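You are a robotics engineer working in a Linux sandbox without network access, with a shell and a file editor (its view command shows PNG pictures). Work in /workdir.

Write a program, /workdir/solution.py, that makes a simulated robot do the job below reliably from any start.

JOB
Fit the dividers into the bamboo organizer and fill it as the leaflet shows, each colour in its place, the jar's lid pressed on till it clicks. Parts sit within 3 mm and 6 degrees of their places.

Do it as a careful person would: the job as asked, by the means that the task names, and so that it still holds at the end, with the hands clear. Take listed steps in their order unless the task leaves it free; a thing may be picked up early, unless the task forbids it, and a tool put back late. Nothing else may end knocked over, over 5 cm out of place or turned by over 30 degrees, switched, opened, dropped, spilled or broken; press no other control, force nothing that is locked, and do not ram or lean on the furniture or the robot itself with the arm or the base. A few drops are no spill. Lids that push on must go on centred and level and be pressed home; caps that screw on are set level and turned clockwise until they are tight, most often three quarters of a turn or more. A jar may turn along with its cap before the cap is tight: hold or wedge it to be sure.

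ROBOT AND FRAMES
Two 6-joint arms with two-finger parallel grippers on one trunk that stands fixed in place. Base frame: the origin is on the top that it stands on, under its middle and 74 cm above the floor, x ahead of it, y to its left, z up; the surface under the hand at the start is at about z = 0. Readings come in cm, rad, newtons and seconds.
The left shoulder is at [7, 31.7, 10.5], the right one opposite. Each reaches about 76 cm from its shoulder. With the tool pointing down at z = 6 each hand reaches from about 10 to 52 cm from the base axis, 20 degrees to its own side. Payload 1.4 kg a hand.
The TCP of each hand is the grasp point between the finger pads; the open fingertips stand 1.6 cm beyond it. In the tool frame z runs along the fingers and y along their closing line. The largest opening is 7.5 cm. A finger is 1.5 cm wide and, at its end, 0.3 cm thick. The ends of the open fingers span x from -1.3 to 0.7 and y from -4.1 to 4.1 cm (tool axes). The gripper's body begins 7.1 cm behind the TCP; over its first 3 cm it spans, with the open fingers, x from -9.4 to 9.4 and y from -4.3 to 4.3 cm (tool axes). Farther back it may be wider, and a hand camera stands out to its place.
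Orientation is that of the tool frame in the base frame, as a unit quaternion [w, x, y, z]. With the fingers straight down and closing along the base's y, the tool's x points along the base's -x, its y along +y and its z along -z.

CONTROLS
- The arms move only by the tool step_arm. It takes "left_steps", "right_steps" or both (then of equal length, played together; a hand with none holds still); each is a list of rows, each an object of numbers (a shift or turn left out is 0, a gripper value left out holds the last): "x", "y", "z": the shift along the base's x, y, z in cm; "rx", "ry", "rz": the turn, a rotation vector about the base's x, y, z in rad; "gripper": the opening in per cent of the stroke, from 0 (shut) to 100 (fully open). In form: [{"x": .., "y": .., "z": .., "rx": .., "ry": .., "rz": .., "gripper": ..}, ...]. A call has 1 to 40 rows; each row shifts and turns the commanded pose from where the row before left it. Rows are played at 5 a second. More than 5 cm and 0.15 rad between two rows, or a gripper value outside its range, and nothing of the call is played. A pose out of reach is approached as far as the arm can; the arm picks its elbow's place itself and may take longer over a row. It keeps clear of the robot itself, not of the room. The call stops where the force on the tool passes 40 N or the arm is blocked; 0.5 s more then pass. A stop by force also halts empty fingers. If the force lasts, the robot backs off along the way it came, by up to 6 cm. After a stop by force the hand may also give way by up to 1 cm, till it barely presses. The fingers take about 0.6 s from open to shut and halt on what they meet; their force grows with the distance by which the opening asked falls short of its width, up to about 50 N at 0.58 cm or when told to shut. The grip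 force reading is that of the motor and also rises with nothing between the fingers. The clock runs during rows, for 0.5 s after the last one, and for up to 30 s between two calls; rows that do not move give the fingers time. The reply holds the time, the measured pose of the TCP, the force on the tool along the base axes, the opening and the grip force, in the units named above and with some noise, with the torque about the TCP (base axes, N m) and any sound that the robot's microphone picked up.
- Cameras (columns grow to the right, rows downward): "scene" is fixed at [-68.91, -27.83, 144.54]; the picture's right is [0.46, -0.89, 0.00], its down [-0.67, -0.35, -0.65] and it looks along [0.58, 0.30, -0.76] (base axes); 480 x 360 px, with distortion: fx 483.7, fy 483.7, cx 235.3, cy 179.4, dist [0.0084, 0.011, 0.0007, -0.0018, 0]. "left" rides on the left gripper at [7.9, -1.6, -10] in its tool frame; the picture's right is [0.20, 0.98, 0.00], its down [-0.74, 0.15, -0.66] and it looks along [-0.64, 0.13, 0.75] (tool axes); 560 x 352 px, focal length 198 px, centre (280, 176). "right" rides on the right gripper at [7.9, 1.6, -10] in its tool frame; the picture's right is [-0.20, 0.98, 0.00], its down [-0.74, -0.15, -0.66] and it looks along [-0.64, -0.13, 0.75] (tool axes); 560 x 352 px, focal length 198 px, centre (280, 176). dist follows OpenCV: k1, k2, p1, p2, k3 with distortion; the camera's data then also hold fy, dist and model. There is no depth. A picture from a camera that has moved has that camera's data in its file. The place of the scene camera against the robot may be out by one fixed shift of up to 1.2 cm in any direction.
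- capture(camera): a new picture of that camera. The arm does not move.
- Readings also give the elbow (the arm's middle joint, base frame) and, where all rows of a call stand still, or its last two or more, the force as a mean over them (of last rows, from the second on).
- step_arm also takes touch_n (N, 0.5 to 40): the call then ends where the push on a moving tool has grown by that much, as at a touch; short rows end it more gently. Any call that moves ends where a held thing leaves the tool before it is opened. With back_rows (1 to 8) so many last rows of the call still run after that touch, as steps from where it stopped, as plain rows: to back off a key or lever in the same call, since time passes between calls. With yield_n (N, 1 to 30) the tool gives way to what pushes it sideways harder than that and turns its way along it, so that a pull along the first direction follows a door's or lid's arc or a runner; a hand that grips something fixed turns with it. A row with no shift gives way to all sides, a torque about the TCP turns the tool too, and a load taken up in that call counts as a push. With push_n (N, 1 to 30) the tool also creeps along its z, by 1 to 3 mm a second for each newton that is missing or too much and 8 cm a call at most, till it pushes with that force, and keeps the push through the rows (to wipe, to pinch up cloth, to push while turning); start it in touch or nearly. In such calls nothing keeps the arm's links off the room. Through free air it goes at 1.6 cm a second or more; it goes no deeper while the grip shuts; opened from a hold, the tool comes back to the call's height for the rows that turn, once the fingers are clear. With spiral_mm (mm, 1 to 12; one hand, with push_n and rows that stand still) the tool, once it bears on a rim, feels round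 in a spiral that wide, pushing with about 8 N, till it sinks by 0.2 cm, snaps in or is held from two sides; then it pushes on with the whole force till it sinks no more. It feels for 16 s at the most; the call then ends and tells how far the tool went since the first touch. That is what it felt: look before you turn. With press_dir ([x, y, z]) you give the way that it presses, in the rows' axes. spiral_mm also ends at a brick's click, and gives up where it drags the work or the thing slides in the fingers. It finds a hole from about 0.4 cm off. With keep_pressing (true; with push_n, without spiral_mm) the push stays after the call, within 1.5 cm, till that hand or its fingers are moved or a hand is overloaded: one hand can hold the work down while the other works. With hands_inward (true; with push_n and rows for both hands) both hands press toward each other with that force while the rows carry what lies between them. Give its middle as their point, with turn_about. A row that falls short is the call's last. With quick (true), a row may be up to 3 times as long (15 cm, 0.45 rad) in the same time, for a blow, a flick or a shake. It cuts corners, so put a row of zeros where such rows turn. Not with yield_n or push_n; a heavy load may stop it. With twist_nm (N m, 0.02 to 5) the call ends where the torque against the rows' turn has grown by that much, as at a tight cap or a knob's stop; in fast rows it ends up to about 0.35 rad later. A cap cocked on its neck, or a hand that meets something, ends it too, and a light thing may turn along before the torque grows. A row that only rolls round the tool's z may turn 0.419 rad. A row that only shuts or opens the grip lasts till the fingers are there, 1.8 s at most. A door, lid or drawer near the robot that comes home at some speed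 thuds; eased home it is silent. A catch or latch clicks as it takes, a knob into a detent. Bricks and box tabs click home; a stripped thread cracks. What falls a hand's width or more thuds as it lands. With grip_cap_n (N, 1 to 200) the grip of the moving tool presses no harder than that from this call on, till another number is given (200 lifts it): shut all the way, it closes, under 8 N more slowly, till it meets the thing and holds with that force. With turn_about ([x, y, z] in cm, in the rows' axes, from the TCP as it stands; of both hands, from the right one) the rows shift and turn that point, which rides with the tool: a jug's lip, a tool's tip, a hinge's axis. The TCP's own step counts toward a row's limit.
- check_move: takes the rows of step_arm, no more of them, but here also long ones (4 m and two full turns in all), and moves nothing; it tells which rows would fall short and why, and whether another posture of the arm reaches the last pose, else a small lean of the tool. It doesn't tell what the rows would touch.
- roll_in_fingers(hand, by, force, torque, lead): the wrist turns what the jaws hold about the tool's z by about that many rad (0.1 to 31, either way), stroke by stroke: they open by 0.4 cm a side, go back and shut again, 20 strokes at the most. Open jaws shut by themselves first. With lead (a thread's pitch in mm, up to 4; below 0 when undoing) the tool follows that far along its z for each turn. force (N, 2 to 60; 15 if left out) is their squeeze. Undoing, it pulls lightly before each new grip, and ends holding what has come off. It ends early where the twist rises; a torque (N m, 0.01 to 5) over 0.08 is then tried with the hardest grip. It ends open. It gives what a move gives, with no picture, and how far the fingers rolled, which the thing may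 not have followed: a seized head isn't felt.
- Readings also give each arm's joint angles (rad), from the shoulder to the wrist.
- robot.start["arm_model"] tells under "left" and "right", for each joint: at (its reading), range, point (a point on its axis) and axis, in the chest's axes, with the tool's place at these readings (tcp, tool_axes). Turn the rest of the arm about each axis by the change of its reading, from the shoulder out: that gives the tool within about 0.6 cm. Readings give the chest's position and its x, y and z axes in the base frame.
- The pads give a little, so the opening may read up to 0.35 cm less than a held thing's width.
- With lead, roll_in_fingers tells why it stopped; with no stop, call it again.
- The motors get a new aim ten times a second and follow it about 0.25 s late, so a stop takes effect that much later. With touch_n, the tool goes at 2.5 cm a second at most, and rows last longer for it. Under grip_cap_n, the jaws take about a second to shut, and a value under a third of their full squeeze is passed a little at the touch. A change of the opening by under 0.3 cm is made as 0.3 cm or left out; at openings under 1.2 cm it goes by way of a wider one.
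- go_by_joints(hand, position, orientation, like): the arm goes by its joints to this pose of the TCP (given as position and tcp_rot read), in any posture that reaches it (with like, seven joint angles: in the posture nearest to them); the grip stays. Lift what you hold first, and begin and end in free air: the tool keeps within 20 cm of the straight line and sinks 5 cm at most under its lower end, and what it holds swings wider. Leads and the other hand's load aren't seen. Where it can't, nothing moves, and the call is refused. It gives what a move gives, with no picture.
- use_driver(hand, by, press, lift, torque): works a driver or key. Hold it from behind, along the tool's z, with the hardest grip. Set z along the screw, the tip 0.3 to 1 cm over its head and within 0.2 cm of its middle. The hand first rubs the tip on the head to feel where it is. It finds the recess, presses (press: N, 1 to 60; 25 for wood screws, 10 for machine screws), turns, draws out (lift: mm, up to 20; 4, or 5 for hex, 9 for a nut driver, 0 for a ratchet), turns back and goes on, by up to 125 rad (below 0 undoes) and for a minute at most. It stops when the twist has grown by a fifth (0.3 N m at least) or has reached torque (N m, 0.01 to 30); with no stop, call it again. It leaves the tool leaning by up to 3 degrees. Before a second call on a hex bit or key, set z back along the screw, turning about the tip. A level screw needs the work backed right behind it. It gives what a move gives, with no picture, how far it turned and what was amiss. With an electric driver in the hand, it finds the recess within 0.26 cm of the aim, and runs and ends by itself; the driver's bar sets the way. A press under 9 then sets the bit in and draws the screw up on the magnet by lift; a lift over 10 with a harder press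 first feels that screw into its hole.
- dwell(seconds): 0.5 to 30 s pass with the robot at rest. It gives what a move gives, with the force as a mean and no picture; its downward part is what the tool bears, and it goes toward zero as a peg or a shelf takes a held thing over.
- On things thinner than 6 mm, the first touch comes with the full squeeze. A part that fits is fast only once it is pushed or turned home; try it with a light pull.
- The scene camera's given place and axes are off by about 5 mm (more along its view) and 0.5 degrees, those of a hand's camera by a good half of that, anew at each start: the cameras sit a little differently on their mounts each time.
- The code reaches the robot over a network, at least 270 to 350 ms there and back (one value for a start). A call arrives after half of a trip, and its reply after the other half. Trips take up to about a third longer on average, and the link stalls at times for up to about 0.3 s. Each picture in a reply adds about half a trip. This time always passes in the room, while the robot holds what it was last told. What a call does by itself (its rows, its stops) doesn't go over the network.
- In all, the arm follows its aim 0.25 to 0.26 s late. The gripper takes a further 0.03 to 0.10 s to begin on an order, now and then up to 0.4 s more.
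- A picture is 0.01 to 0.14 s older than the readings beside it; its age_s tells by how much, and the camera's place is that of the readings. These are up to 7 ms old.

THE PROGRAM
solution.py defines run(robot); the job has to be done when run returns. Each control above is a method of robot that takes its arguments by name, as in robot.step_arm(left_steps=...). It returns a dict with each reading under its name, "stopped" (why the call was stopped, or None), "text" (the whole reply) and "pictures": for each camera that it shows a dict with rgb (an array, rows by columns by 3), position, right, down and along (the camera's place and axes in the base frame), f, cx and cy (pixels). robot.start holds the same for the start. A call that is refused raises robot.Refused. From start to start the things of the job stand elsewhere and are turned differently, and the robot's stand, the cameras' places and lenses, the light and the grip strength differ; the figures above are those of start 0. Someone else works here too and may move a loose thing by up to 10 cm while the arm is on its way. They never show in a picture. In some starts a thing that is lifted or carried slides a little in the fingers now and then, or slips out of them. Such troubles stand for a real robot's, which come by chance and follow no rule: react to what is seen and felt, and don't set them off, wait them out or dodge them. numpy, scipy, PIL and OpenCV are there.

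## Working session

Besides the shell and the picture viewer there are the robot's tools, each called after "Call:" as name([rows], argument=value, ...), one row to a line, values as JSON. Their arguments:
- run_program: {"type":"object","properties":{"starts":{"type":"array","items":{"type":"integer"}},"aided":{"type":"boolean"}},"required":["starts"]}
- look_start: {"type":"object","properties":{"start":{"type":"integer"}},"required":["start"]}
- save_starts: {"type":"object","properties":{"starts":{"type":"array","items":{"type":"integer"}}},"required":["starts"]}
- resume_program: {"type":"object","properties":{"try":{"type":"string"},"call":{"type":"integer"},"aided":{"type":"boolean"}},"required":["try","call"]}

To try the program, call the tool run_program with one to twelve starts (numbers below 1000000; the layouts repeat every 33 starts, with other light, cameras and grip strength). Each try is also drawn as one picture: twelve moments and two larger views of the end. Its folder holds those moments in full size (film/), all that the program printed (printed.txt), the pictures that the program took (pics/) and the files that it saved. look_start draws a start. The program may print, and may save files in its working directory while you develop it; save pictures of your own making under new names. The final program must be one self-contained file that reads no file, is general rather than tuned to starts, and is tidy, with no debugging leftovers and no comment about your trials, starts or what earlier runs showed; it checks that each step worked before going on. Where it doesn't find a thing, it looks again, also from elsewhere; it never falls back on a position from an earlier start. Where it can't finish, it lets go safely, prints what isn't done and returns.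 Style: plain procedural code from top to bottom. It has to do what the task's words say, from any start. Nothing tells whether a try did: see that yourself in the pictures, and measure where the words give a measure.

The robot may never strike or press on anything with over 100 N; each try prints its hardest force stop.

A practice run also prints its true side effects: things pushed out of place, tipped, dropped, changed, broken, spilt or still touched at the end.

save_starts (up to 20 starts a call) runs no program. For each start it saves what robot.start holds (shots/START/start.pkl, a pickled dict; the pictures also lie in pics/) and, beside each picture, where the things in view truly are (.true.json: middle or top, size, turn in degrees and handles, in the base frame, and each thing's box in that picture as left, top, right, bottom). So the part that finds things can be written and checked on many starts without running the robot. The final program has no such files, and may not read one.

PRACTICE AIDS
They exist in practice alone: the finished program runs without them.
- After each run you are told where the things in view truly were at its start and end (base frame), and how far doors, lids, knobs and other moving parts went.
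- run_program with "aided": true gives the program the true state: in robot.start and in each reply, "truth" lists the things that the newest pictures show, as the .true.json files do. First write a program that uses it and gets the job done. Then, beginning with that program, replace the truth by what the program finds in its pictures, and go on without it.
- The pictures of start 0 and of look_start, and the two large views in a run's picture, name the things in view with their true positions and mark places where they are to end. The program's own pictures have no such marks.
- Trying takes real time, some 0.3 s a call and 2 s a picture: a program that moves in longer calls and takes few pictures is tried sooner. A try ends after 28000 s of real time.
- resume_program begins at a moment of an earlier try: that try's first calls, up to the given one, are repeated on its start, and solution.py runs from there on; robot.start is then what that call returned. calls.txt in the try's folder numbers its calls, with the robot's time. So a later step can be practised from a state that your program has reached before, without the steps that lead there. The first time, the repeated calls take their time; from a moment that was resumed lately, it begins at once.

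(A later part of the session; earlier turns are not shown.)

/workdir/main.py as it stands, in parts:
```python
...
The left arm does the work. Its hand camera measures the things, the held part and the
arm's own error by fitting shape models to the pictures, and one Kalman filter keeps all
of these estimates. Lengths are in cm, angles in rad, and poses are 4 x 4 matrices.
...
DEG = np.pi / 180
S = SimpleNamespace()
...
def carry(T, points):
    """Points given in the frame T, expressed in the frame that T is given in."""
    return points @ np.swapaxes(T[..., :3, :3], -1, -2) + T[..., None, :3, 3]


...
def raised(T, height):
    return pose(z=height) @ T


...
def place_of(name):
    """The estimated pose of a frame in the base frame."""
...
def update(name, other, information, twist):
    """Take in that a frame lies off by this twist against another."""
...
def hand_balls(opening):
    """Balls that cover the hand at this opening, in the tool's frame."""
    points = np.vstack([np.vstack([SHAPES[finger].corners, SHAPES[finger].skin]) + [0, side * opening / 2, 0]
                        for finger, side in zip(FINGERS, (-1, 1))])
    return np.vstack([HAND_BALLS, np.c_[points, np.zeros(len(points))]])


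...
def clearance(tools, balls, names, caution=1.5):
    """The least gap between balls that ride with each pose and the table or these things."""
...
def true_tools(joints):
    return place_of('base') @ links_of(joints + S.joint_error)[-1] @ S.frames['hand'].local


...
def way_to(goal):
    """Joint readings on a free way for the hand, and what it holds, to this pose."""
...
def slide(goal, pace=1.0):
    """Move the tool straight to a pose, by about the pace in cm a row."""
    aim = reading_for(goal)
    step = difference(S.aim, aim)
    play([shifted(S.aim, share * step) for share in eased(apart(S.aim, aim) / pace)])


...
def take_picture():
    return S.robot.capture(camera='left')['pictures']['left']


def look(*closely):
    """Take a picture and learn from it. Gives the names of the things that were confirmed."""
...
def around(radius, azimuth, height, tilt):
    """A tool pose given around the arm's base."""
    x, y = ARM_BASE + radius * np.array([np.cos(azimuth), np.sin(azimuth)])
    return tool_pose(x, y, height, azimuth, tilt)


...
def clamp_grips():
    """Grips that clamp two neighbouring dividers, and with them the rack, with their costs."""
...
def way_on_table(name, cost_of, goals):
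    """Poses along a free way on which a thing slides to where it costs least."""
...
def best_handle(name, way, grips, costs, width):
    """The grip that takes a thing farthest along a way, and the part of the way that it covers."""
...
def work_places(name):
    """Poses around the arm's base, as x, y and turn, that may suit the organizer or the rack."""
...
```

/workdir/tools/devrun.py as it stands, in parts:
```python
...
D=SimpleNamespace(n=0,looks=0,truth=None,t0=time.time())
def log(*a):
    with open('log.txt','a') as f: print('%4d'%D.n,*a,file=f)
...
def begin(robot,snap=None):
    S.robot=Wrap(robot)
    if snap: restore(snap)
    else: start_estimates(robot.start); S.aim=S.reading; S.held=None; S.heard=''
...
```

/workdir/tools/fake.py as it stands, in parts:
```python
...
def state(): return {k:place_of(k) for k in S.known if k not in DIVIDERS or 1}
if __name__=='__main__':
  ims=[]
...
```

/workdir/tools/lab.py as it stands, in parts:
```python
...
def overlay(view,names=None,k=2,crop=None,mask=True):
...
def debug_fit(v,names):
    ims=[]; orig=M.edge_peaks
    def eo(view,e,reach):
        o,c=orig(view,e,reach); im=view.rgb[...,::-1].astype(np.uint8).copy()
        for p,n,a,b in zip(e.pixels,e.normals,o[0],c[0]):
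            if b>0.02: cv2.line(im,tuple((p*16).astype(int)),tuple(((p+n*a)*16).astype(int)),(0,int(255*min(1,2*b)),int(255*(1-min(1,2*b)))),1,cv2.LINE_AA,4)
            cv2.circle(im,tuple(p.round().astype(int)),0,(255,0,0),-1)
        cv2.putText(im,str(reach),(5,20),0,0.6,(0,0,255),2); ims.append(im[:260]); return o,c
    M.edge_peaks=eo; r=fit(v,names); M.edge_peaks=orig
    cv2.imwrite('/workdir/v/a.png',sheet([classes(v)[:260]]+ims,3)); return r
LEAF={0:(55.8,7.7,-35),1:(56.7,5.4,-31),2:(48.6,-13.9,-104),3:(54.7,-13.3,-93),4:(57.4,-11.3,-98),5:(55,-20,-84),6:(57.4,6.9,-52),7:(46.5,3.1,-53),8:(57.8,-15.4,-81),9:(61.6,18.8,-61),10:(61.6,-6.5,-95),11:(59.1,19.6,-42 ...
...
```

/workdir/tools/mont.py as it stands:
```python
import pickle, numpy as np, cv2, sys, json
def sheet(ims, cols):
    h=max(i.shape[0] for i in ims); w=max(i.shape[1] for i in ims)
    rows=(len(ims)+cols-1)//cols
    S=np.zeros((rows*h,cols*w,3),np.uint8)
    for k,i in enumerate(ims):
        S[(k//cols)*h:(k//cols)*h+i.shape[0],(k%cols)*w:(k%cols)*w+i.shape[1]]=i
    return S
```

Call:
run_program(starts=[0,3,13], aided=true)

```text
start 0: the program ran to its end; ended at 148 s after 110 calls; force stops 0; side effects: divider long2 is still touched; picture: runs/011_start0/film.png
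truly, at the start (base frame, cm): bamboo organizer middle [37.6, 23.8, 2.3], turned -140.0 degrees; long divider middle [54.5, 43.6, 2.5], turned -116.0 degrees; long divider middle [51.4, 45.1, 2.5], turned -116.0 degrees; cross divider middle [48.4, 46.6, 2.5], turned -116.0 degrees; cross divider middle [45.3, 48.2, 2.5], turned -116.0 degrees; short divider middle [42.3, 49.7, 2.5], turned -116.0 degrees; red nail polish middle [23.8, 16.1, 4.0], turned -125.0 degrees; teal nail polish middle [16.8, 20.5, 4.0], turned -149.0 degrees; yellow nail polish middle [16.3, 12.1, 4.0], turned -99.0 degrees; blue nail polish middle [5.7, 14.2, 4.0], turned -109.0 degrees; lipstick stand middle [34.3, -2.1, 2.7], turned -130.0 degrees; pink lipstick middle [30.7, 9.7, 3.6], turned -105.0 degrees; orange lipstick middle [33.2, 4.3, 3.6], turned -163.0 degrees; purple lipstick middle [24.0, 9.4, 3.6], turned -108.0 degrees; cotton swab jar middle [14.4, -2.9, 3.5], turned -101.0 degrees; jar lid middle [25.6, -10.8, 0.7], turned -157.0 degrees
truly, at the end (base frame, cm): bamboo organizer middle [37.4, 23.6, 2.3], turned -173.0 degrees; long divider middle [54.5, 43.6, 2.5], turned -116.0 degrees; long divider middle [37.1, 26.5, 4.6], turned -173.0 degrees; cross divider middle [48.4, 46.6, 2.5], turned -116.0 degrees; cross divider middle [45.3, 48.2, 2.5], turned -116.0 degrees; short divider middle [42.3, 49.7, 2.5], turned -116.0 degrees; red nail polish middle [23.8, 16.1, 4.0], turned -125.0 degrees; teal nail polish middle [16.8, 20.5, 4.0], turned -149.0 degrees; yellow nail polish middle [16.3, 12.1, 4.0], turned -99.0 degrees; blue nail polish middle [5.7, 14.2, 4.0], turned -109.0 degrees; lipstick stand middle [34.3, -2.1, 2.7], turned -130.0 degrees; pink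 lipstick middle [30.7, 9.7, 3.6], turned -105.0 degrees; orange lipstick middle [33.2, 4.3, 3.6], turned -163.0 degrees; purple lipstick middle [24.0, 9.4, 3.6], turned -108.0 degrees; cotton swab jar middle [14.4, -2.9, 3.5], turned -101.0 degrees; jar lid middle [25.6, -10.8, 0.7], turned -157.0 degrees

start 3: the program ran to its end; ended at 108 s after 62 calls; force stops 1, the hardest at 44 N; side effects: organizer case is still touched; picture: runs/011_start3/film.png
truly, at the start (base frame, cm): bamboo organizer middle [49.1, 4.0, 2.3], turned 175.0 degrees; long divider middle [75.1, 8.8, 2.5], turned 158.0 degrees; long divider middle [76.4, 12.0, 2.5], turned 158.0 degrees; cross divider middle [77.6, 15.1, 2.5], turned 158.0 degrees; cross divider middle [78.9, 18.3, 2.5], turned 158.0 degrees; short divider middle [80.1, 21.4, 2.5], turned 158.0 degrees; red nail polish middle [38.7, 20.6, 4.0], turned 166.0 degrees; teal nail polish middle [29.8, 13.6, 4.0], turned 172.0 degrees; yellow nail polish middle [20.6, 14.2, 4.0], turned 153.0 degrees; blue nail polish middle [19.0, 8.7, 4.0], turned -179.0 degrees; lipstick stand middle [29.7, -2.5, 2.7], turned 160.0 degrees; pink lipstick middle [34.0, 4.3, 3.6], turned 173.0 degrees; orange lipstick middle [26.5, 8.8, 3.6], turned -178.0 degrees; purple lipstick middle [20.5, 1.8, 3.6], turned -179.0 degrees; cotton swab jar middle [14.3, 2.3, 3.5], turned -169.0 degrees; jar lid middle [22.4, -13.1, 0.7], turned -179.0 degrees
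truly, at the end (base frame, cm): bamboo organizer middle [54.1, 25.2, 2.3], turned 139.0 degrees; long divider middle [75.1, 8.8, 2.5], turned 158.0 degrees; long divider middle [76.4, 12.0, 2.5], turned 158.0 degrees; cross divider middle [77.6, 15.1, 2.5], turned 158.0 degrees; cross divider middle [78.9, 18.3, 2.5], turned 158.0 degrees; short divider middle [80.1, 21.4, 2.5], turned 158.0 degrees; red nail polish middle [38.7, 20.6, 4.0], turned 166.0 degrees; teal nail polish middle [29.8, 13.6, 4.0], turned 172.0 degrees; yellow nail polish middle [20.6, 14.2, 4.0], turned 153.0 degrees; lipstick stand middle [29.7, -2.5, 2.7], turned 160.0 degrees; purple lipstick middle [20.5, 1.8, 3.6], turned -179.0 degrees; cotton swab jar middle [14.3, 2.3, 3.5], turned -169.0 degrees; jar lid middle [22.4, -13.1, 0.7], turned -179.0 degrees; divider rack middle [77.6, 15.1, 0.9], turned 158.0 degrees; leaflet middle [54.9, -20.0, 13.3], turned 177.0 degrees

start 13: the program ran to its end; ended at 147 s after 84 calls; force stops 0; side effects: divider cross1 is still touched; picture: runs/011_start13/film.png
truly, at the start (base frame, cm): bamboo organizer middle [37.5, 24.9, 2.3], turned -145.0 degrees; long divider middle [71.5, 32.5, 2.5], turned -101.0 degrees; long divider middle [68.2, 33.1, 2.5], turned -101.0 degrees; cross divider middle [64.8, 33.7, 2.5], turned -101.0 degrees; cross divider middle [61.5, 34.4, 2.5], turned -101.0 degrees; short divider middle [58.2, 35.0, 2.5], turned -101.0 degrees; teal nail polish middle [16.2, 21.3, 4.0], turned -124.0 degrees; yellow nail polish middle [9.3, 10.2, 4.0], turned -147.0 degrees; blue nail polish middle [16.7, 9.2, 4.0], turned -152.0 degrees; lipstick stand middle [29.3, 4.0, 2.7], turned -130.0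 degrees; pink lipstick middle [29.4, 11.0, 3.6], turned -137.0 degrees; orange lipstick middle [34.8, 2.2, 3.6], turned -123.0 degrees; purple lipstick middle [12.2, 14.8, 3.6], turned -100.0 degrees; cotton swab jar middle [13.3, -3.1, 3.5], turned -120.0 degrees; jar lid middle [23.4, -10.3, 0.7], turned -129.0 degrees; cactus middle [29.3, -44.9, 8.1], turned -135.0 degrees
truly, at the end (base frame, cm): bamboo organizer middle [37.8, 17.5, 2.3], turned 135.0 degrees; long divider middle [62.9, 32.3, 2.5], turned -149.0 degrees; long divider middle [61.3, 35.0, 2.5], turned -148.0 degrees; cross divider middle [59.6, 37.8, 2.5], turned -150.0 degrees; cross divider middle [57.7, 41.1, 2.5], turned -149.0 degrees; short divider middle [56.0, 43.8, 2.5], turned -149.0 degrees; teal nail polish middle [16.2, 21.3, 4.0], turned -124.0 degrees; yellow nail polish middle [9.3, 10.2, 4.0], turned -147.0 degrees; blue nail polish middle [16.7, 9.2, 4.0], turned -152.0 degrees; lipstick stand middle [29.3, 4.0, 2.7], turned -130.0 degrees; pink lipstick middle [29.4, 11.0, 3.6], turned -137.0 degrees; orange lipstick middle [34.8, 2.2, 3.6], turned -123.0 degrees; purple lipstick middle [12.2, 14.8, 3.6], turned -100.0 degrees; cotton swab jar middle [13.3, -3.1, 3.5], turned -120.0 degrees; jar lid middle [23.4, -10.3, 0.7], turned -129.0 degrees; divider rack middle [59.6, 38.0, 0.9], turned -149.0 degrees
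```

```bash
cd /workdir/runs && for s in 0 3 13; do echo == $s; cut -c1-230 011_start$s/log.txt | grep -v '^  *\(File\|[~^]\)' | tail -32; done; ls 011_start0 | head -50 | tr '\n' ' '; head -5 011_start0/calls.txt
```

```text
== 0
  18 flip [1255.37  966.52]
  22 flip [694.37 527.79]
  22 missing []
  22 SNAP survey
  22 way organizer [300.   12.9] r32 az-10 h50 -> r32 az-11 h17
  22 handle organizer [10.   10.    0.34] [ 0.1 -7.7  3.9] tilt 0
  38 closed organizer 0.99 30.9
  42 way organizer [13.88 13.88] r32 az-11 h18 -> r32 az-11 h18
  42 SNAP organizer
  42 way rack [0. 0.] r46 az22 h42 -> r46 az22 h42
  42 SNAP rack
  42 grip first long divider cost 0.8 [ 0.38 -0.    3.8 ] tilt 24
  63 closed first long divider 0.32 30.7
  78 SNAP over
  78   off [-0.01 -0.    4.31  0.08 -0.13  0.11] lag [ 0.1   0.04 -0.02] F [-1.  -0.3 -0.2] op 0.32 inhand [-0.04 -0.01  0.02 -0.14  0.39  0.07]
  80   off [-0.08 -0.08  3.92 -0.01 -0.1   0.29] lag [ 0.08  0.06 -0.05] F [-0.1 -0.3  0.5] op 0.32 inhand [-0.03 -0.01  0.02 -0.16  0.28  0.07]
  82   off [-0.11 -0.05  3.6   0.04  0.65  0.27] lag [0.08 0.05 0.04] F [-1.  -0.9  2.1] op 0.32 inhand [-0.05 -0.01  0.01 -0.19  0.92  0.08]
  84   off [-0.09 -0.02  3.21  0.09  2.    0.31] lag [-0.    0.03 -0.02] F [-2.  -0.4  2.4] op 0.32 inhand [-0.16 -0.01 -0.01 -0.24  2.75  0.17]
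  86   off [-0.16  0.02  2.82 -0.13  2.6   0.4 ] lag [ 0.04 -0.01 -0.02] F [-1.9 -0.9  1.5] op 0.32 inhand [-0.29 -0.02 -0.03 -0.29  4.84  0.28]
  88   off [-0.2  -0.    2.5  -0.12  5.89  0.18] lag [-0.03 -0.01 -0.1 ] F [-2.9 -0.3  1.3] op 0.32 inhand [-0.56 -0.02  0.11 -0.4  10.65  0.37]
  90   off [-0.36  0.04  2.15 -0.38  6.51  0.15] lag [-0.12 -0.04  0.03] F [-3.1 -0.6  4.9] op 0.32 inhand [-1.02 -0.02  0.18 -0.4  17.31  0.22]
  92   off [ 0.    0.04  1.86 -0.06  0.26  0.42] lag [-0.09 -0.02  0.23] F [-2.   0.3  9.3] op 0.34 inhand [-1.13 -0.03  0.02 -0.33 17.08  0.49]
  94   off [-0.07  0.03  1.73 -0.03  0.7   0.5 ] lag [-0.02 -0.06  0.31] F [ 0.9 -1.1 10.1] op 0.32 inhand [-1.23 -0.04 -0.06 -0.28 17.49  0.57]
  96   off [-0.18  0.04  1.63  0.11  1.3   0.37] lag [ 0.04 -0.05  0.29] F [-1.8 -1.2  8.1] op 0.32 inhand [-1.34 -0.05 -0.08 -0.24 18.19  0.64]
  98   off [-0.17  0.02  1.55  0.01  0.96  0.38] lag [ 0.07 -0.05  0.32] F [-1.8  0.1  8.7] op 0.32 inhand [-1.4  -0.06 -0.12 -0.2  18.45  0.71]
 100   off [-0.18  0.02  1.48  0.01  1.08  0.43] lag [ 0.09 -0.05  0.32] F [-0.6 -0.3  8.2] op 0.32 inhand [-1.44 -0.07 -0.16 -0.18 18.56  0.77]
 102   off [-0.17  0.    1.4  -0.14  0.97  0.41] lag [ 0.09 -0.03  0.29] F [-2.  -0.1  9.1] op 0.32 inhand [-1.5  -0.07 -0.17 -0.16 19.18  0.81]
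 104   off [-0.24 -0.    1.37 -0.08  1.31  0.39] lag [0.12 0.05 0.3 ] F [-1.8  0.6  8.9] op 0.32 inhand [-1.57 -0.07 -0.15 -0.16 20.07  0.85]
 106   off [-0.28  0.    1.3   0.13  1.22  0.46] lag [0.14 0.05 0.3 ] F [-1.   0.4  8.9] op 0.32 inhand [-1.65 -0.08 -0.16 -0.12 20.55  0.91]
 108   off [-0.31 -0.    1.26 -0.02  1.4   0.49] lag [0.21 0.05 0.31] F [-1.4  0.2  9.5] op 0.34 inhand [-1.73 -0.08 -0.15 -0.1  21.45  0.93]
 110   off [-0.33 -0.02  1.21 -0.05  1.49  0.45] lag [0.18 0.04 0.34] F [-1.   0.1  9.4] op 0.34 inhand [-1.8  -0.09 -0.16 -0.07 22.05  0.95]
 110 time 170.1268961429596
== 3
  18 flip [359.62 327.87]
  22 flip [439.85 627.75]
  22 missing []
  22 SNAP survey
  22 way organizer [300.    39.24] r50 az-32 h27 -> r37 az3 h-31
  22 handle organizer [52.   52.    1.93] [ 3.79 -7.7   3.85] tilt 16
  42 closed organizer 0.99 27.9
  47 way organizer [39.95 39.95] r38 az3 h-29 -> r38 az3 h-29
  47 SNAP organizer
  47 way rack [300.   0.] r73 az-12 h-10 -> r58 az-8 h-0
  47 handle rack [21.   21.   14.46] [5.26 5.2  3.84] tilt 53
  62 STOP stopped in row 5 (left hand): the force on the tool passed its limit at 44 N (the readings are from after the stop); the commanded pose is now the measured one
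  62 Traceback (most recent call last):
    drag(k,c,work_places(k)); save(k)
    close_on(name, grip, width, force)
    settle(place_of(name) @ grip, 0.12)
    play([shifted(S.aim, share * step) for share in eased(apart(aim, S.reading) / 0.8)])
    send(rows[first:first + 40], **options)
    raise Trouble(f"the arm stopped: {S.reply['stopped'] or 'out of reach'}")
main.Trouble: the arm stopped: stopped in row 5 (left hand): the force on the tool passed its limit at 44 N (the readings are from after the stop); the commanded pose is now the measured one

  62 time 102.67486548423767
== 13
  18 flip [ 957.43 1096.4 ]
  22 flip [660.89 496.28]
  22 missing []
  22 SNAP survey
  22 way organizer [300.   21.6] r32 az-9 h45 -> r34 az-21 h-25
  22 handle organizer [25.   25.    0.35] [ 0.1 -7.7  3.9] tilt 0
  33 closed organizer 0.99 34.2
  37 way organizer [21.5 21.5] r34 az-22 h-24 -> r34 az-22 h-24
  37 SNAP organizer
  37 way rack [300.   0.] r59 az4 h75 -> r54 az10 h21
  37 handle rack [17.   17.   11.85] [ 0.57 -5.2   3.91] tilt 46
  56 closed rack 3.38 11.4
  60 way rack [1.91 1.91] r54 az10 h21 -> r54 az10 h21
  60 SNAP rack
  60 grip first long divider cost 1.8 [ 1.06 -0.    3.77] tilt 32
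  84 closed first long divider 0.34 32.7
  84 Traceback (most recent call last):
    pick_up(name); D.grip=relative(name,'hand'); bring_over_seat(name); save('over'); status(name)
    slide(raised(place_of('hand'), lift), 0.5)
    aim = reading_for(goal)
    raise Trouble('a pose is out of reach')
main.Trouble: a pose is out of reach

  84 time 155.9931824207306
calls.txt film film.png log.txt look_0002.pkl look_0004.pkl look_0006.pkl look_0008.pkl look_0010.pkl look_0012.pkl look_0014.pkl look_0016.pkl look_0018.pkl look_0020.pkl look_0022.pkl look_0025.pkl look_0027.pkl look_0031.pkl look_0034.pkl look_0042.pkl look_0045.pkl look_0047.pkl look_0053.pkl look_0057.pkl look_0065.pkl look_0067.pkl look_0070.pkl look_0073.pkl look_0080.pkl look_0082.pkl look_0084.pkl look_0086.pkl look_0088.pkl look_0090.pkl look_0092.pkl look_0094.pkl look_0096.pkl look_0098.pkl look_0100.pkl look_0102.pkl look_0104.pkl look_0106.pkl look_0108.pkl look_0110.pkl pics printed.txt snap_organizer.pkl snap_over.pkl snap_rack.pkl snap_survey.pkl 1 3.9 s step_arm
2 4.3 s capture
3 7.3 s step_arm
4 7.6 s capture
5 9.7 s step_arm
```

View /workdir/runs/011_start0/film.png

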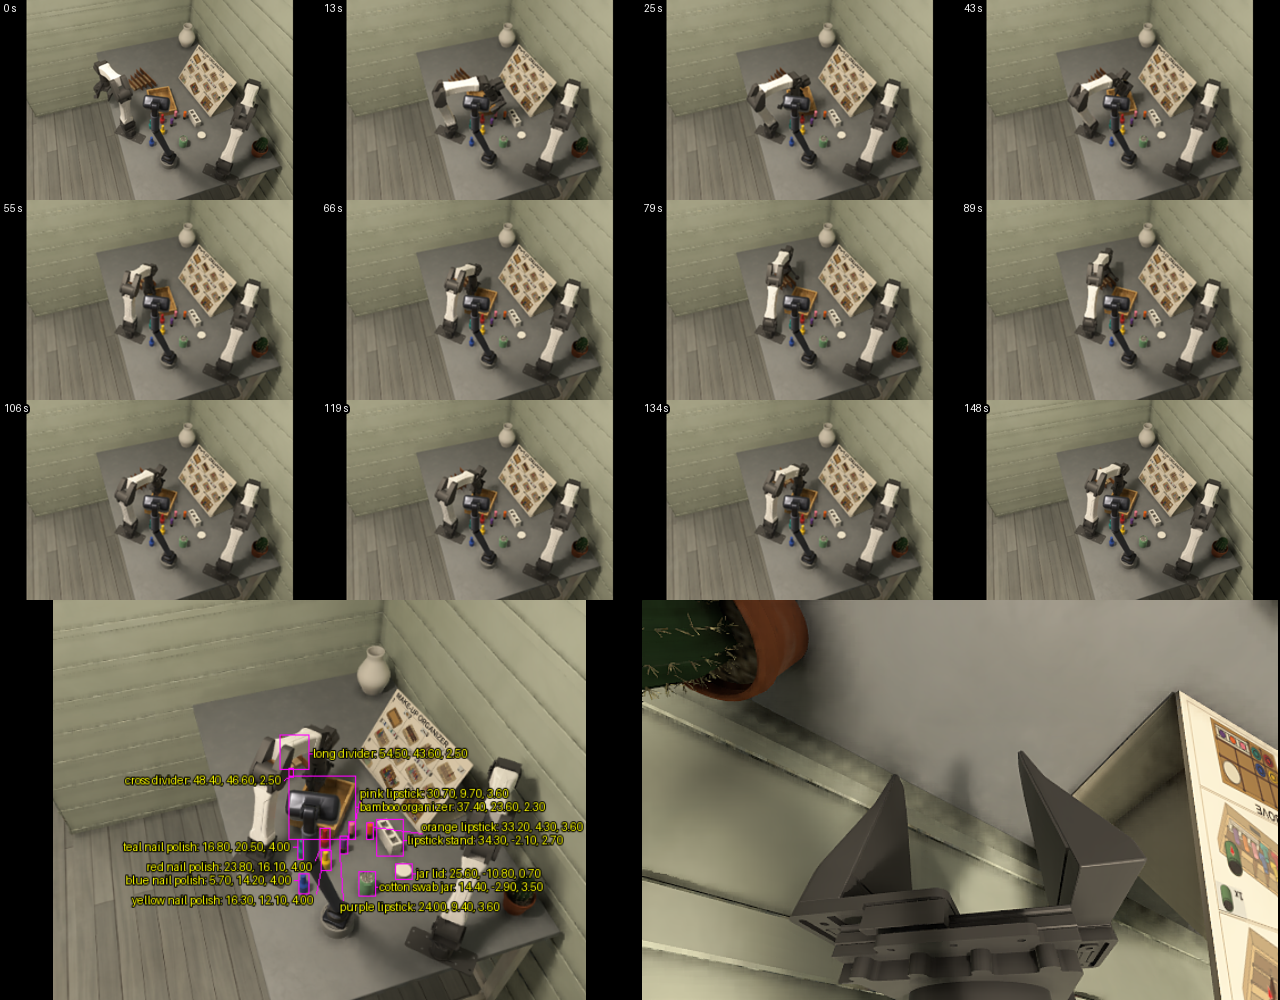

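```bash
cd /workdir/tools && export OMP_NUM_THREADS=1 OPENBLAS_NUM_THREADS=1 && cat > see.py <<'E'
"""see.py RUN call... [k=2] [crop=x0,y0,x1,y1] [raw=1] : replay looks and overlay"""
from lab import *
import glob
def load(run,call):
    d,p,tr=pickle.load(open(f'/workdir/runs/{run}/look_{call:04d}.pkl','rb')); d.pop('calls'); d.pop('looks'); vars(S).update(d); return p,tr
def replay(run,call,closely=()):
    p,tr=load(run,call); S.robot=SimpleNamespace(capture=lambda camera:{'pictures':{'left':p}})
    mv=M.make_view; keep=[]
    M.make_view=lambda q:keep.append(mv(q)) or keep[0]
    try: seen=M.look(*closely)
    finally: M.make_view=mv
    return keep[0],tr
if __name__=='__main__':
    o=dict(a.split('=') for a in sys.argv[2:] if '=' in a); ims=[]
    for c in [int(a) for a in sys.argv[2:] if '=' not in a]:
        v,tr=replay(sys.argv[1],c,o['closely'].split(',') if 'closely' in o else ()); k=float(o.get('k',1)); k=int(k); crop=eval(o.get('crop','(0,0,560,280)'))
        print(c,'seen',sorted(v.seen),'lost',S.lost)
        if o.get('raw'): ims.append(cv2.resize(v.rgb[crop[1]:crop[3],crop[0]:crop[2],::-1].astype(np.uint8),None,fx=k,fy=k,interpolation=cv2.INTER_CUBIC))
        if o.get('raw')!='2': ims.append(overlay(v,k=k,crop=crop))
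        cv2.putText(ims[-1],str(c),(3,14),0,.5,(0,0,255),2)
    cv2.imwrite('/workdir/v/a.png',sheet(ims,int(o.get('n',3))))
E
python3 see.py 011_start0 73 84 90 110 k=2 crop=120,0,480,230 raw=1 n=2
```

```text
73 seen ['first long divider', 'organizer', 'rack'] lost set()
84 seen ['first long divider', 'organizer', 'rack'] lost set()
90 seen ['first long divider', 'organizer', 'rack'] lost set()
110 seen ['first long divider', 'organizer', 'rack'] lost set()
```

View /workdir/v/a.png

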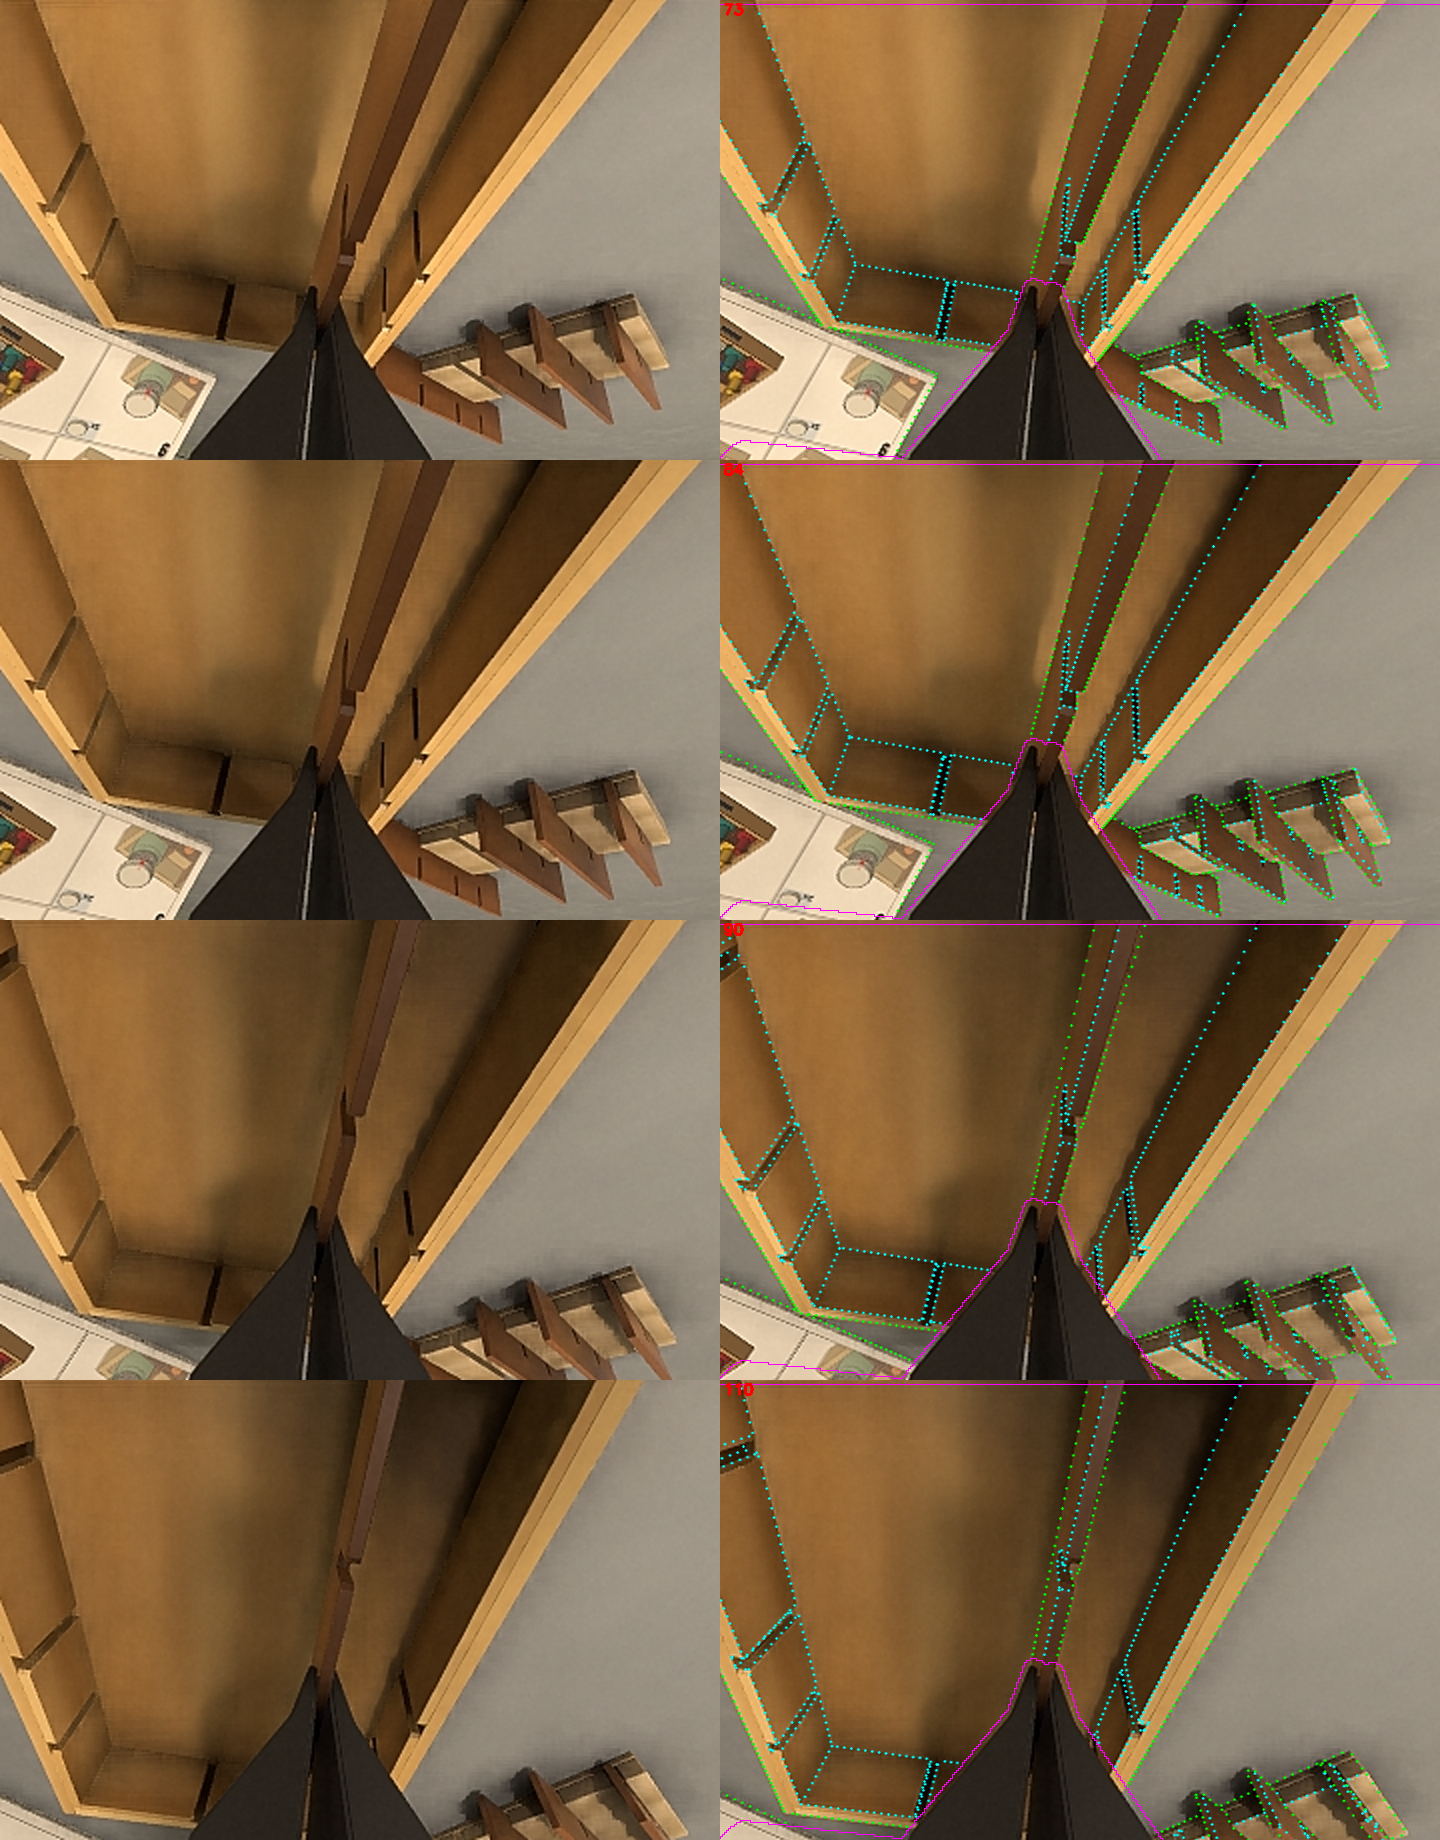

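```bash
cd /workdir/tools && export OMP_NUM_THREADS=1 OPENBLAS_NUM_THREADS=1 && ls ../runs/011_start3/look_00[4-6]* | sed 's/.*look_//' | tr '\n' ' '; python3 - <<'E'
from see import *
for c in (47,50,52,55,58,59,60,61):
    try: p,tr=load('011_start3',c)
    except: continue
    print(c,[ (t['centre'],t['yaw']) for t in tr if 'organizer' in t['name']],place_of('organizer')[:2,3],place_of('hand')[:3,3],S.joints)
E
python3 see.py 011_start3 $(ls ../runs/011_start3/look_00[4-6]* | sed 's/.*look_0*//; s/.pkl//' | tail -6 | tr '\n' ' ') 
```

```text
0047.pkl 0050.pkl 0052.pkl 0058.pkl 0061.pkl 47 [([43.7, 32.1, 2.3], 154.0)] [43.64 32.02] [42.86 41.03  6.4 ] [-0.3   0.41  1.57  0.98  1.37 -0.77]
50 [([51.3, 26.1, 2.3], 138.0)] [43.64 31.98] [65.34 13.13  8.04] [ 0.29  0.8   1.13  0.32  1.64 -0.07]
52 [([51.5, 26.0, 2.3], 139.0)] [51.31 25.82] [68.52 12.43  6.23] [ 0.29  0.97  0.9   0.37  1.64 -0.06]
58 [([51.6, 25.9, 2.3], 139.0)] [51.3  25.81] [68.61 12.41  5.79] [ 0.29  0.99  0.88  0.38  1.65 -0.06]
61 [([54.1, 25.2, 2.3], 139.0)] [51.29 25.82] [71.07 11.81  6.43] [ 0.29  1.15  0.59  0.48  1.65 -0.07]
47 seen ['organizer', 'rack', 'red polish'] lost set()
50 seen ['organizer', 'rack'] lost set()
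52 seen ['rack'] lost set()
58 seen ['rack'] lost set()
61 seen ['rack'] lost set()
```

View /workdir/v/a.png

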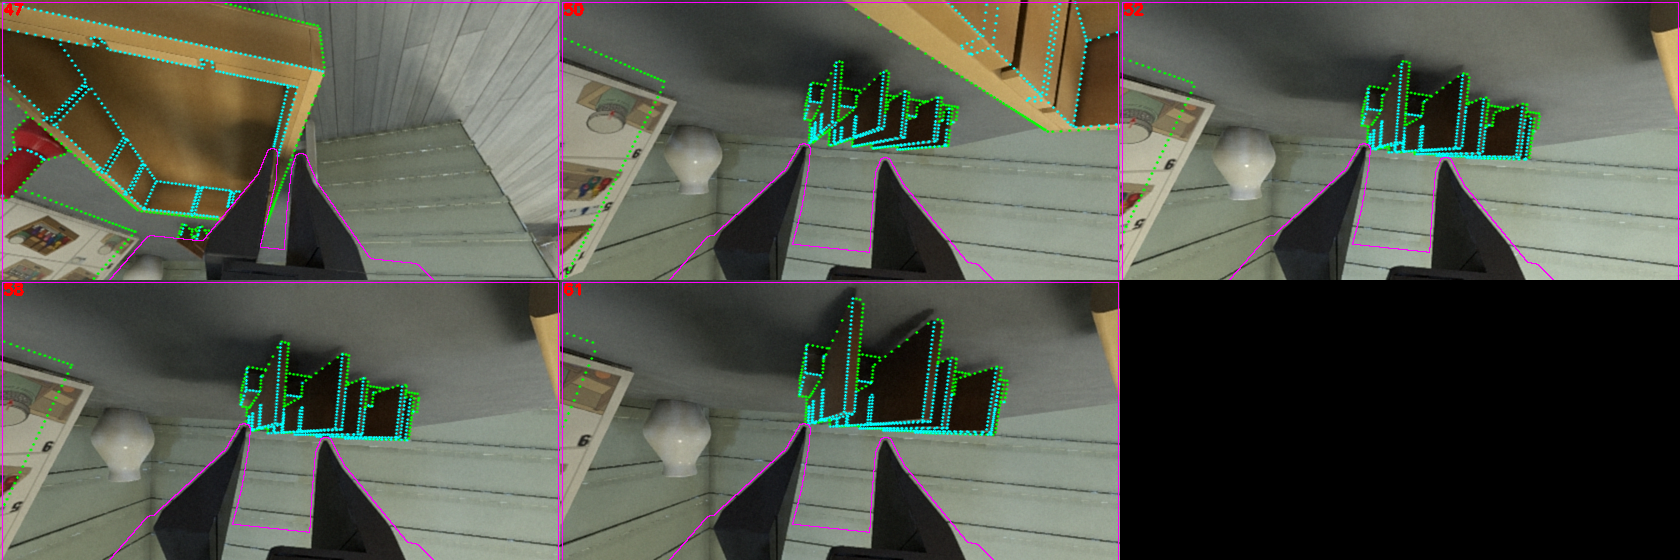

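```bash
cd /workdir && cat > solution.py <<'E'
import sys; sys.path.insert(0,'/workdir/tools')
from devrun import *
def run(robot):
    begin(robot,'/workdir/runs/011_start3/snap_organizer.pkl')
    def org():
        take_picture(); log(S.reading[:3,3],S.reply['t'],[ (t['centre'],t['yaw']) for t in D.truth if 'organizer' in t['name']])
    slide(raised(place_of('hand'),6)); org()
    for p in [(42,5,17,40),(48,-5,17,50),(52,-12,17,55),(60,-14,15,58),(45,0,17,45)]:
        slide(around(p[0],p[1]*DEG,p[2],p[3]*DEG),2); org()
E
```

```text
(no output)
```

Call:
resume_program(try="011_start3", call=47, aided=true)

```text
start 3: the program ran to its end; ended at 102 s after 12 calls; force stops 0; side effects: none; picture: runs/012_start3/film.png
truly, at the start (base frame, cm): bamboo organizer middle [49.1, 4.0, 2.3], turned 175.0 degrees; long divider middle [75.1, 8.8, 2.5], turned 158.0 degrees; long divider middle [76.4, 12.0, 2.5], turned 158.0 degrees; cross divider middle [77.6, 15.1, 2.5], turned 158.0 degrees; cross divider middle [78.9, 18.3, 2.5], turned 158.0 degrees; short divider middle [80.1, 21.4, 2.5], turned 158.0 degrees; red nail polish middle [38.7, 20.6, 4.0], turned 166.0 degrees; teal nail polish middle [29.8, 13.6, 4.0], turned 172.0 degrees; yellow nail polish middle [20.6, 14.2, 4.0], turned 153.0 degrees; blue nail polish middle [19.0, 8.7, 4.0], turned -179.0 degrees; lipstick stand middle [29.7, -2.5, 2.7], turned 160.0 degrees; pink lipstick middle [34.0, 4.3, 3.6], turned 173.0 degrees; orange lipstick middle [26.5, 8.8, 3.6], turned -178.0 degrees; purple lipstick middle [20.5, 1.8, 3.6], turned -179.0 degrees; cotton swab jar middle [14.3, 2.3, 3.5], turned -169.0 degrees; jar lid middle [22.4, -13.1, 0.7], turned -179.0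 degrees
truly, at the end (base frame, cm): bamboo organizer middle [43.7, 32.1, 2.3], turned 154.0 degrees; long divider middle [75.1, 8.8, 2.5], turned 158.0 degrees; long divider middle [76.4, 12.0, 2.5], turned 158.0 degrees; cross divider middle [77.6, 15.1, 2.5], turned 158.0 degrees; cross divider middle [78.9, 18.3, 2.5], turned 158.0 degrees; short divider middle [80.1, 21.4, 2.5], turned 158.0 degrees; red nail polish middle [38.7, 20.6, 4.0], turned 166.0 degrees; teal nail polish middle [29.8, 13.6, 4.0], turned 172.0 degrees; yellow nail polish middle [20.6, 14.2, 4.0], turned 153.0 degrees; blue nail polish middle [19.0, 8.7, 4.0], turned -179.0 degrees; lipstick stand middle [29.7, -2.5, 2.7], turned 160.0 degrees; pink lipstick middle [34.0, 4.3, 3.6], turned 173.0 degrees; orange lipstick middle [26.5, 8.8, 3.6], turned -178.0 degrees; purple lipstick middle [20.5, 1.8, 3.6], turned -179.0 degrees; cotton swab jar middle [14.3, 2.3, 3.5], turned -169.0 degrees; jar lid middle [22.4, -13.1, 0.7], turned -179.0 degrees
```

```bash
cd /workdir/runs && cat 012*/log.txt; sed -n 46,50p 011_start3/calls.txt; head -3 012*/calls.txt; tail -2 012*/calls.txt
```

```text
  49 [43.11 40.98 12.01] 87.8 [([43.7, 32.1, 2.3], 154.0)]
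  51 [47.82 33.92 16.11] 90.8 [([43.7, 32.1, 2.3], 154.0)]
  53 [53.77 26.41 16.07] 93.5 [([43.7, 32.1, 2.3], 154.0)]
  55 [56.91 19.72 15.92] 95.7 [([43.7, 32.1, 2.3], 154.0)]
  57 [64.44 15.97 13.91] 98.0 [([43.7, 32.1, 2.3], 154.0)]
  59 [51.4  30.23 16.12] 101.6 [([43.7, 32.1, 2.3], 154.0)]
46 85.3 s step_arm
47 85.6 s capture
48 87.7 s step_arm
49 93.1 s step_arm
50 93.4 s capture
1 4.5 s step_arm
2 4.8 s capture
3 7.8 s step_arm
58 101.6 s step_arm
59 101.9 s capture
```

```bash
cd /workdir/tools && export OMP_NUM_THREADS=1 OPENBLAS_NUM_THREADS=1 && python3 - <<'E'
from see import *
import fake
def load2(p):
    d=pickle.load(open(p,'rb')); d.pop('calls'); d.pop('looks'); vars(S).update(d)
load2('/workdir/runs/011_start3/snap_organizer.pkl')
way=way_on_table('rack',rack_cost,work_places('rack')); g,w=best_handle('rack',way,*clamp_grips(),3.7)
S.opening=5.5
W=way_to(place_of('rack')@g@FAR_BACK); print(W)
for a,b in zip(W,W[1:]):
  for q in np.linspace(a,b,12):
    T=true_tools(q); B=hand_balls(5.5); gaps=[clearance(T[None],b[None],['organizer'])[0] for b in HAND_BALLS]
    print(T[:3,3],'tilt %.0f'%(np.arccos(-T[2,2])/DEG),'fingers %.2f'%clearance(T[None],B[len(HAND_BALLS):],['organizer'])[0],'cam',carry(T,HAND_BALLS[10,:3])[0],min(gaps).round(2),np.argmin(gaps))
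E
python3 - <<'E'
import cv2,glob,sys
sys.path.insert(0,'/workdir/tools')
from mont import sheet
f=sorted(glob.glob('/workdir/runs/011_start3/film/*')); print([x.split('/')[-1] for x in f])
ims=[cv2.resize(cv2.imread(x),(800,600),interpolation=cv2.INTER_CUBIC) for x in f[8:12]]
cv2.imwrite('/workdir/v/a.png',sheet(ims,2))
E
```

```text
[[-0.3   0.41  1.57  0.98  1.36 -0.77]
 [ 0.29  0.8   1.13  0.31  1.64 -0.06]]
[42.85 40.95  6.25] tilt 17 fingers 2.00 cam [31.8  44.68 14.22] 2.0 0
[45.56 39.67  6.13] tilt 19 fingers 2.00 cam [34.08 43.06 13.64] 2.0 0
[48.22 38.1   6.06] tilt 22 fingers 2.00 cam [36.32 41.21 13.01] 2.0 0
[50.8  36.27  6.05] tilt 25 fingers 1.75 cam [38.49 39.14 12.36] 2.0 0
[53.28 34.16  6.09] tilt 28 fingers 1.04 cam [40.59 36.84 11.68] 2.0 0
[55.63 31.8   6.19] tilt 31 fingers 0.11 cam [42.59 34.32 11.  ] 2.0 0
[57.82 29.18  6.34] tilt 35 fingers 2.00 cam [44.48 31.59 10.32] 2.0 0
[59.83 26.34  6.56] tilt 39 fingers 2.00 cam [46.24 28.65  9.66] 2.0 0
[61.62 23.27  6.83] tilt 42 fingers 2.00 cam [47.84 25.51  9.02] 2.0 0
[63.17 20.01  7.16] tilt 46 fingers 2.00 cam [49.27 22.18  8.44] 1.74 10
[64.47 16.57  7.55] tilt 50 fingers 2.00 cam [50.51 18.68  7.91] 1.44 10
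[65.5  12.99  8.  ] tilt 53 fingers 2.00 cam [51.53 15.02  7.45] 2.0 0
['00_0s.png', '01_8s.png', '02_19s.png', '03_25s.png', '04_47s.png', '05_52s.png', '06_64s.png', '07_69s.png', '08_83s.png', '09_93s.png', '10_105s.png', '11_108s.png']
```

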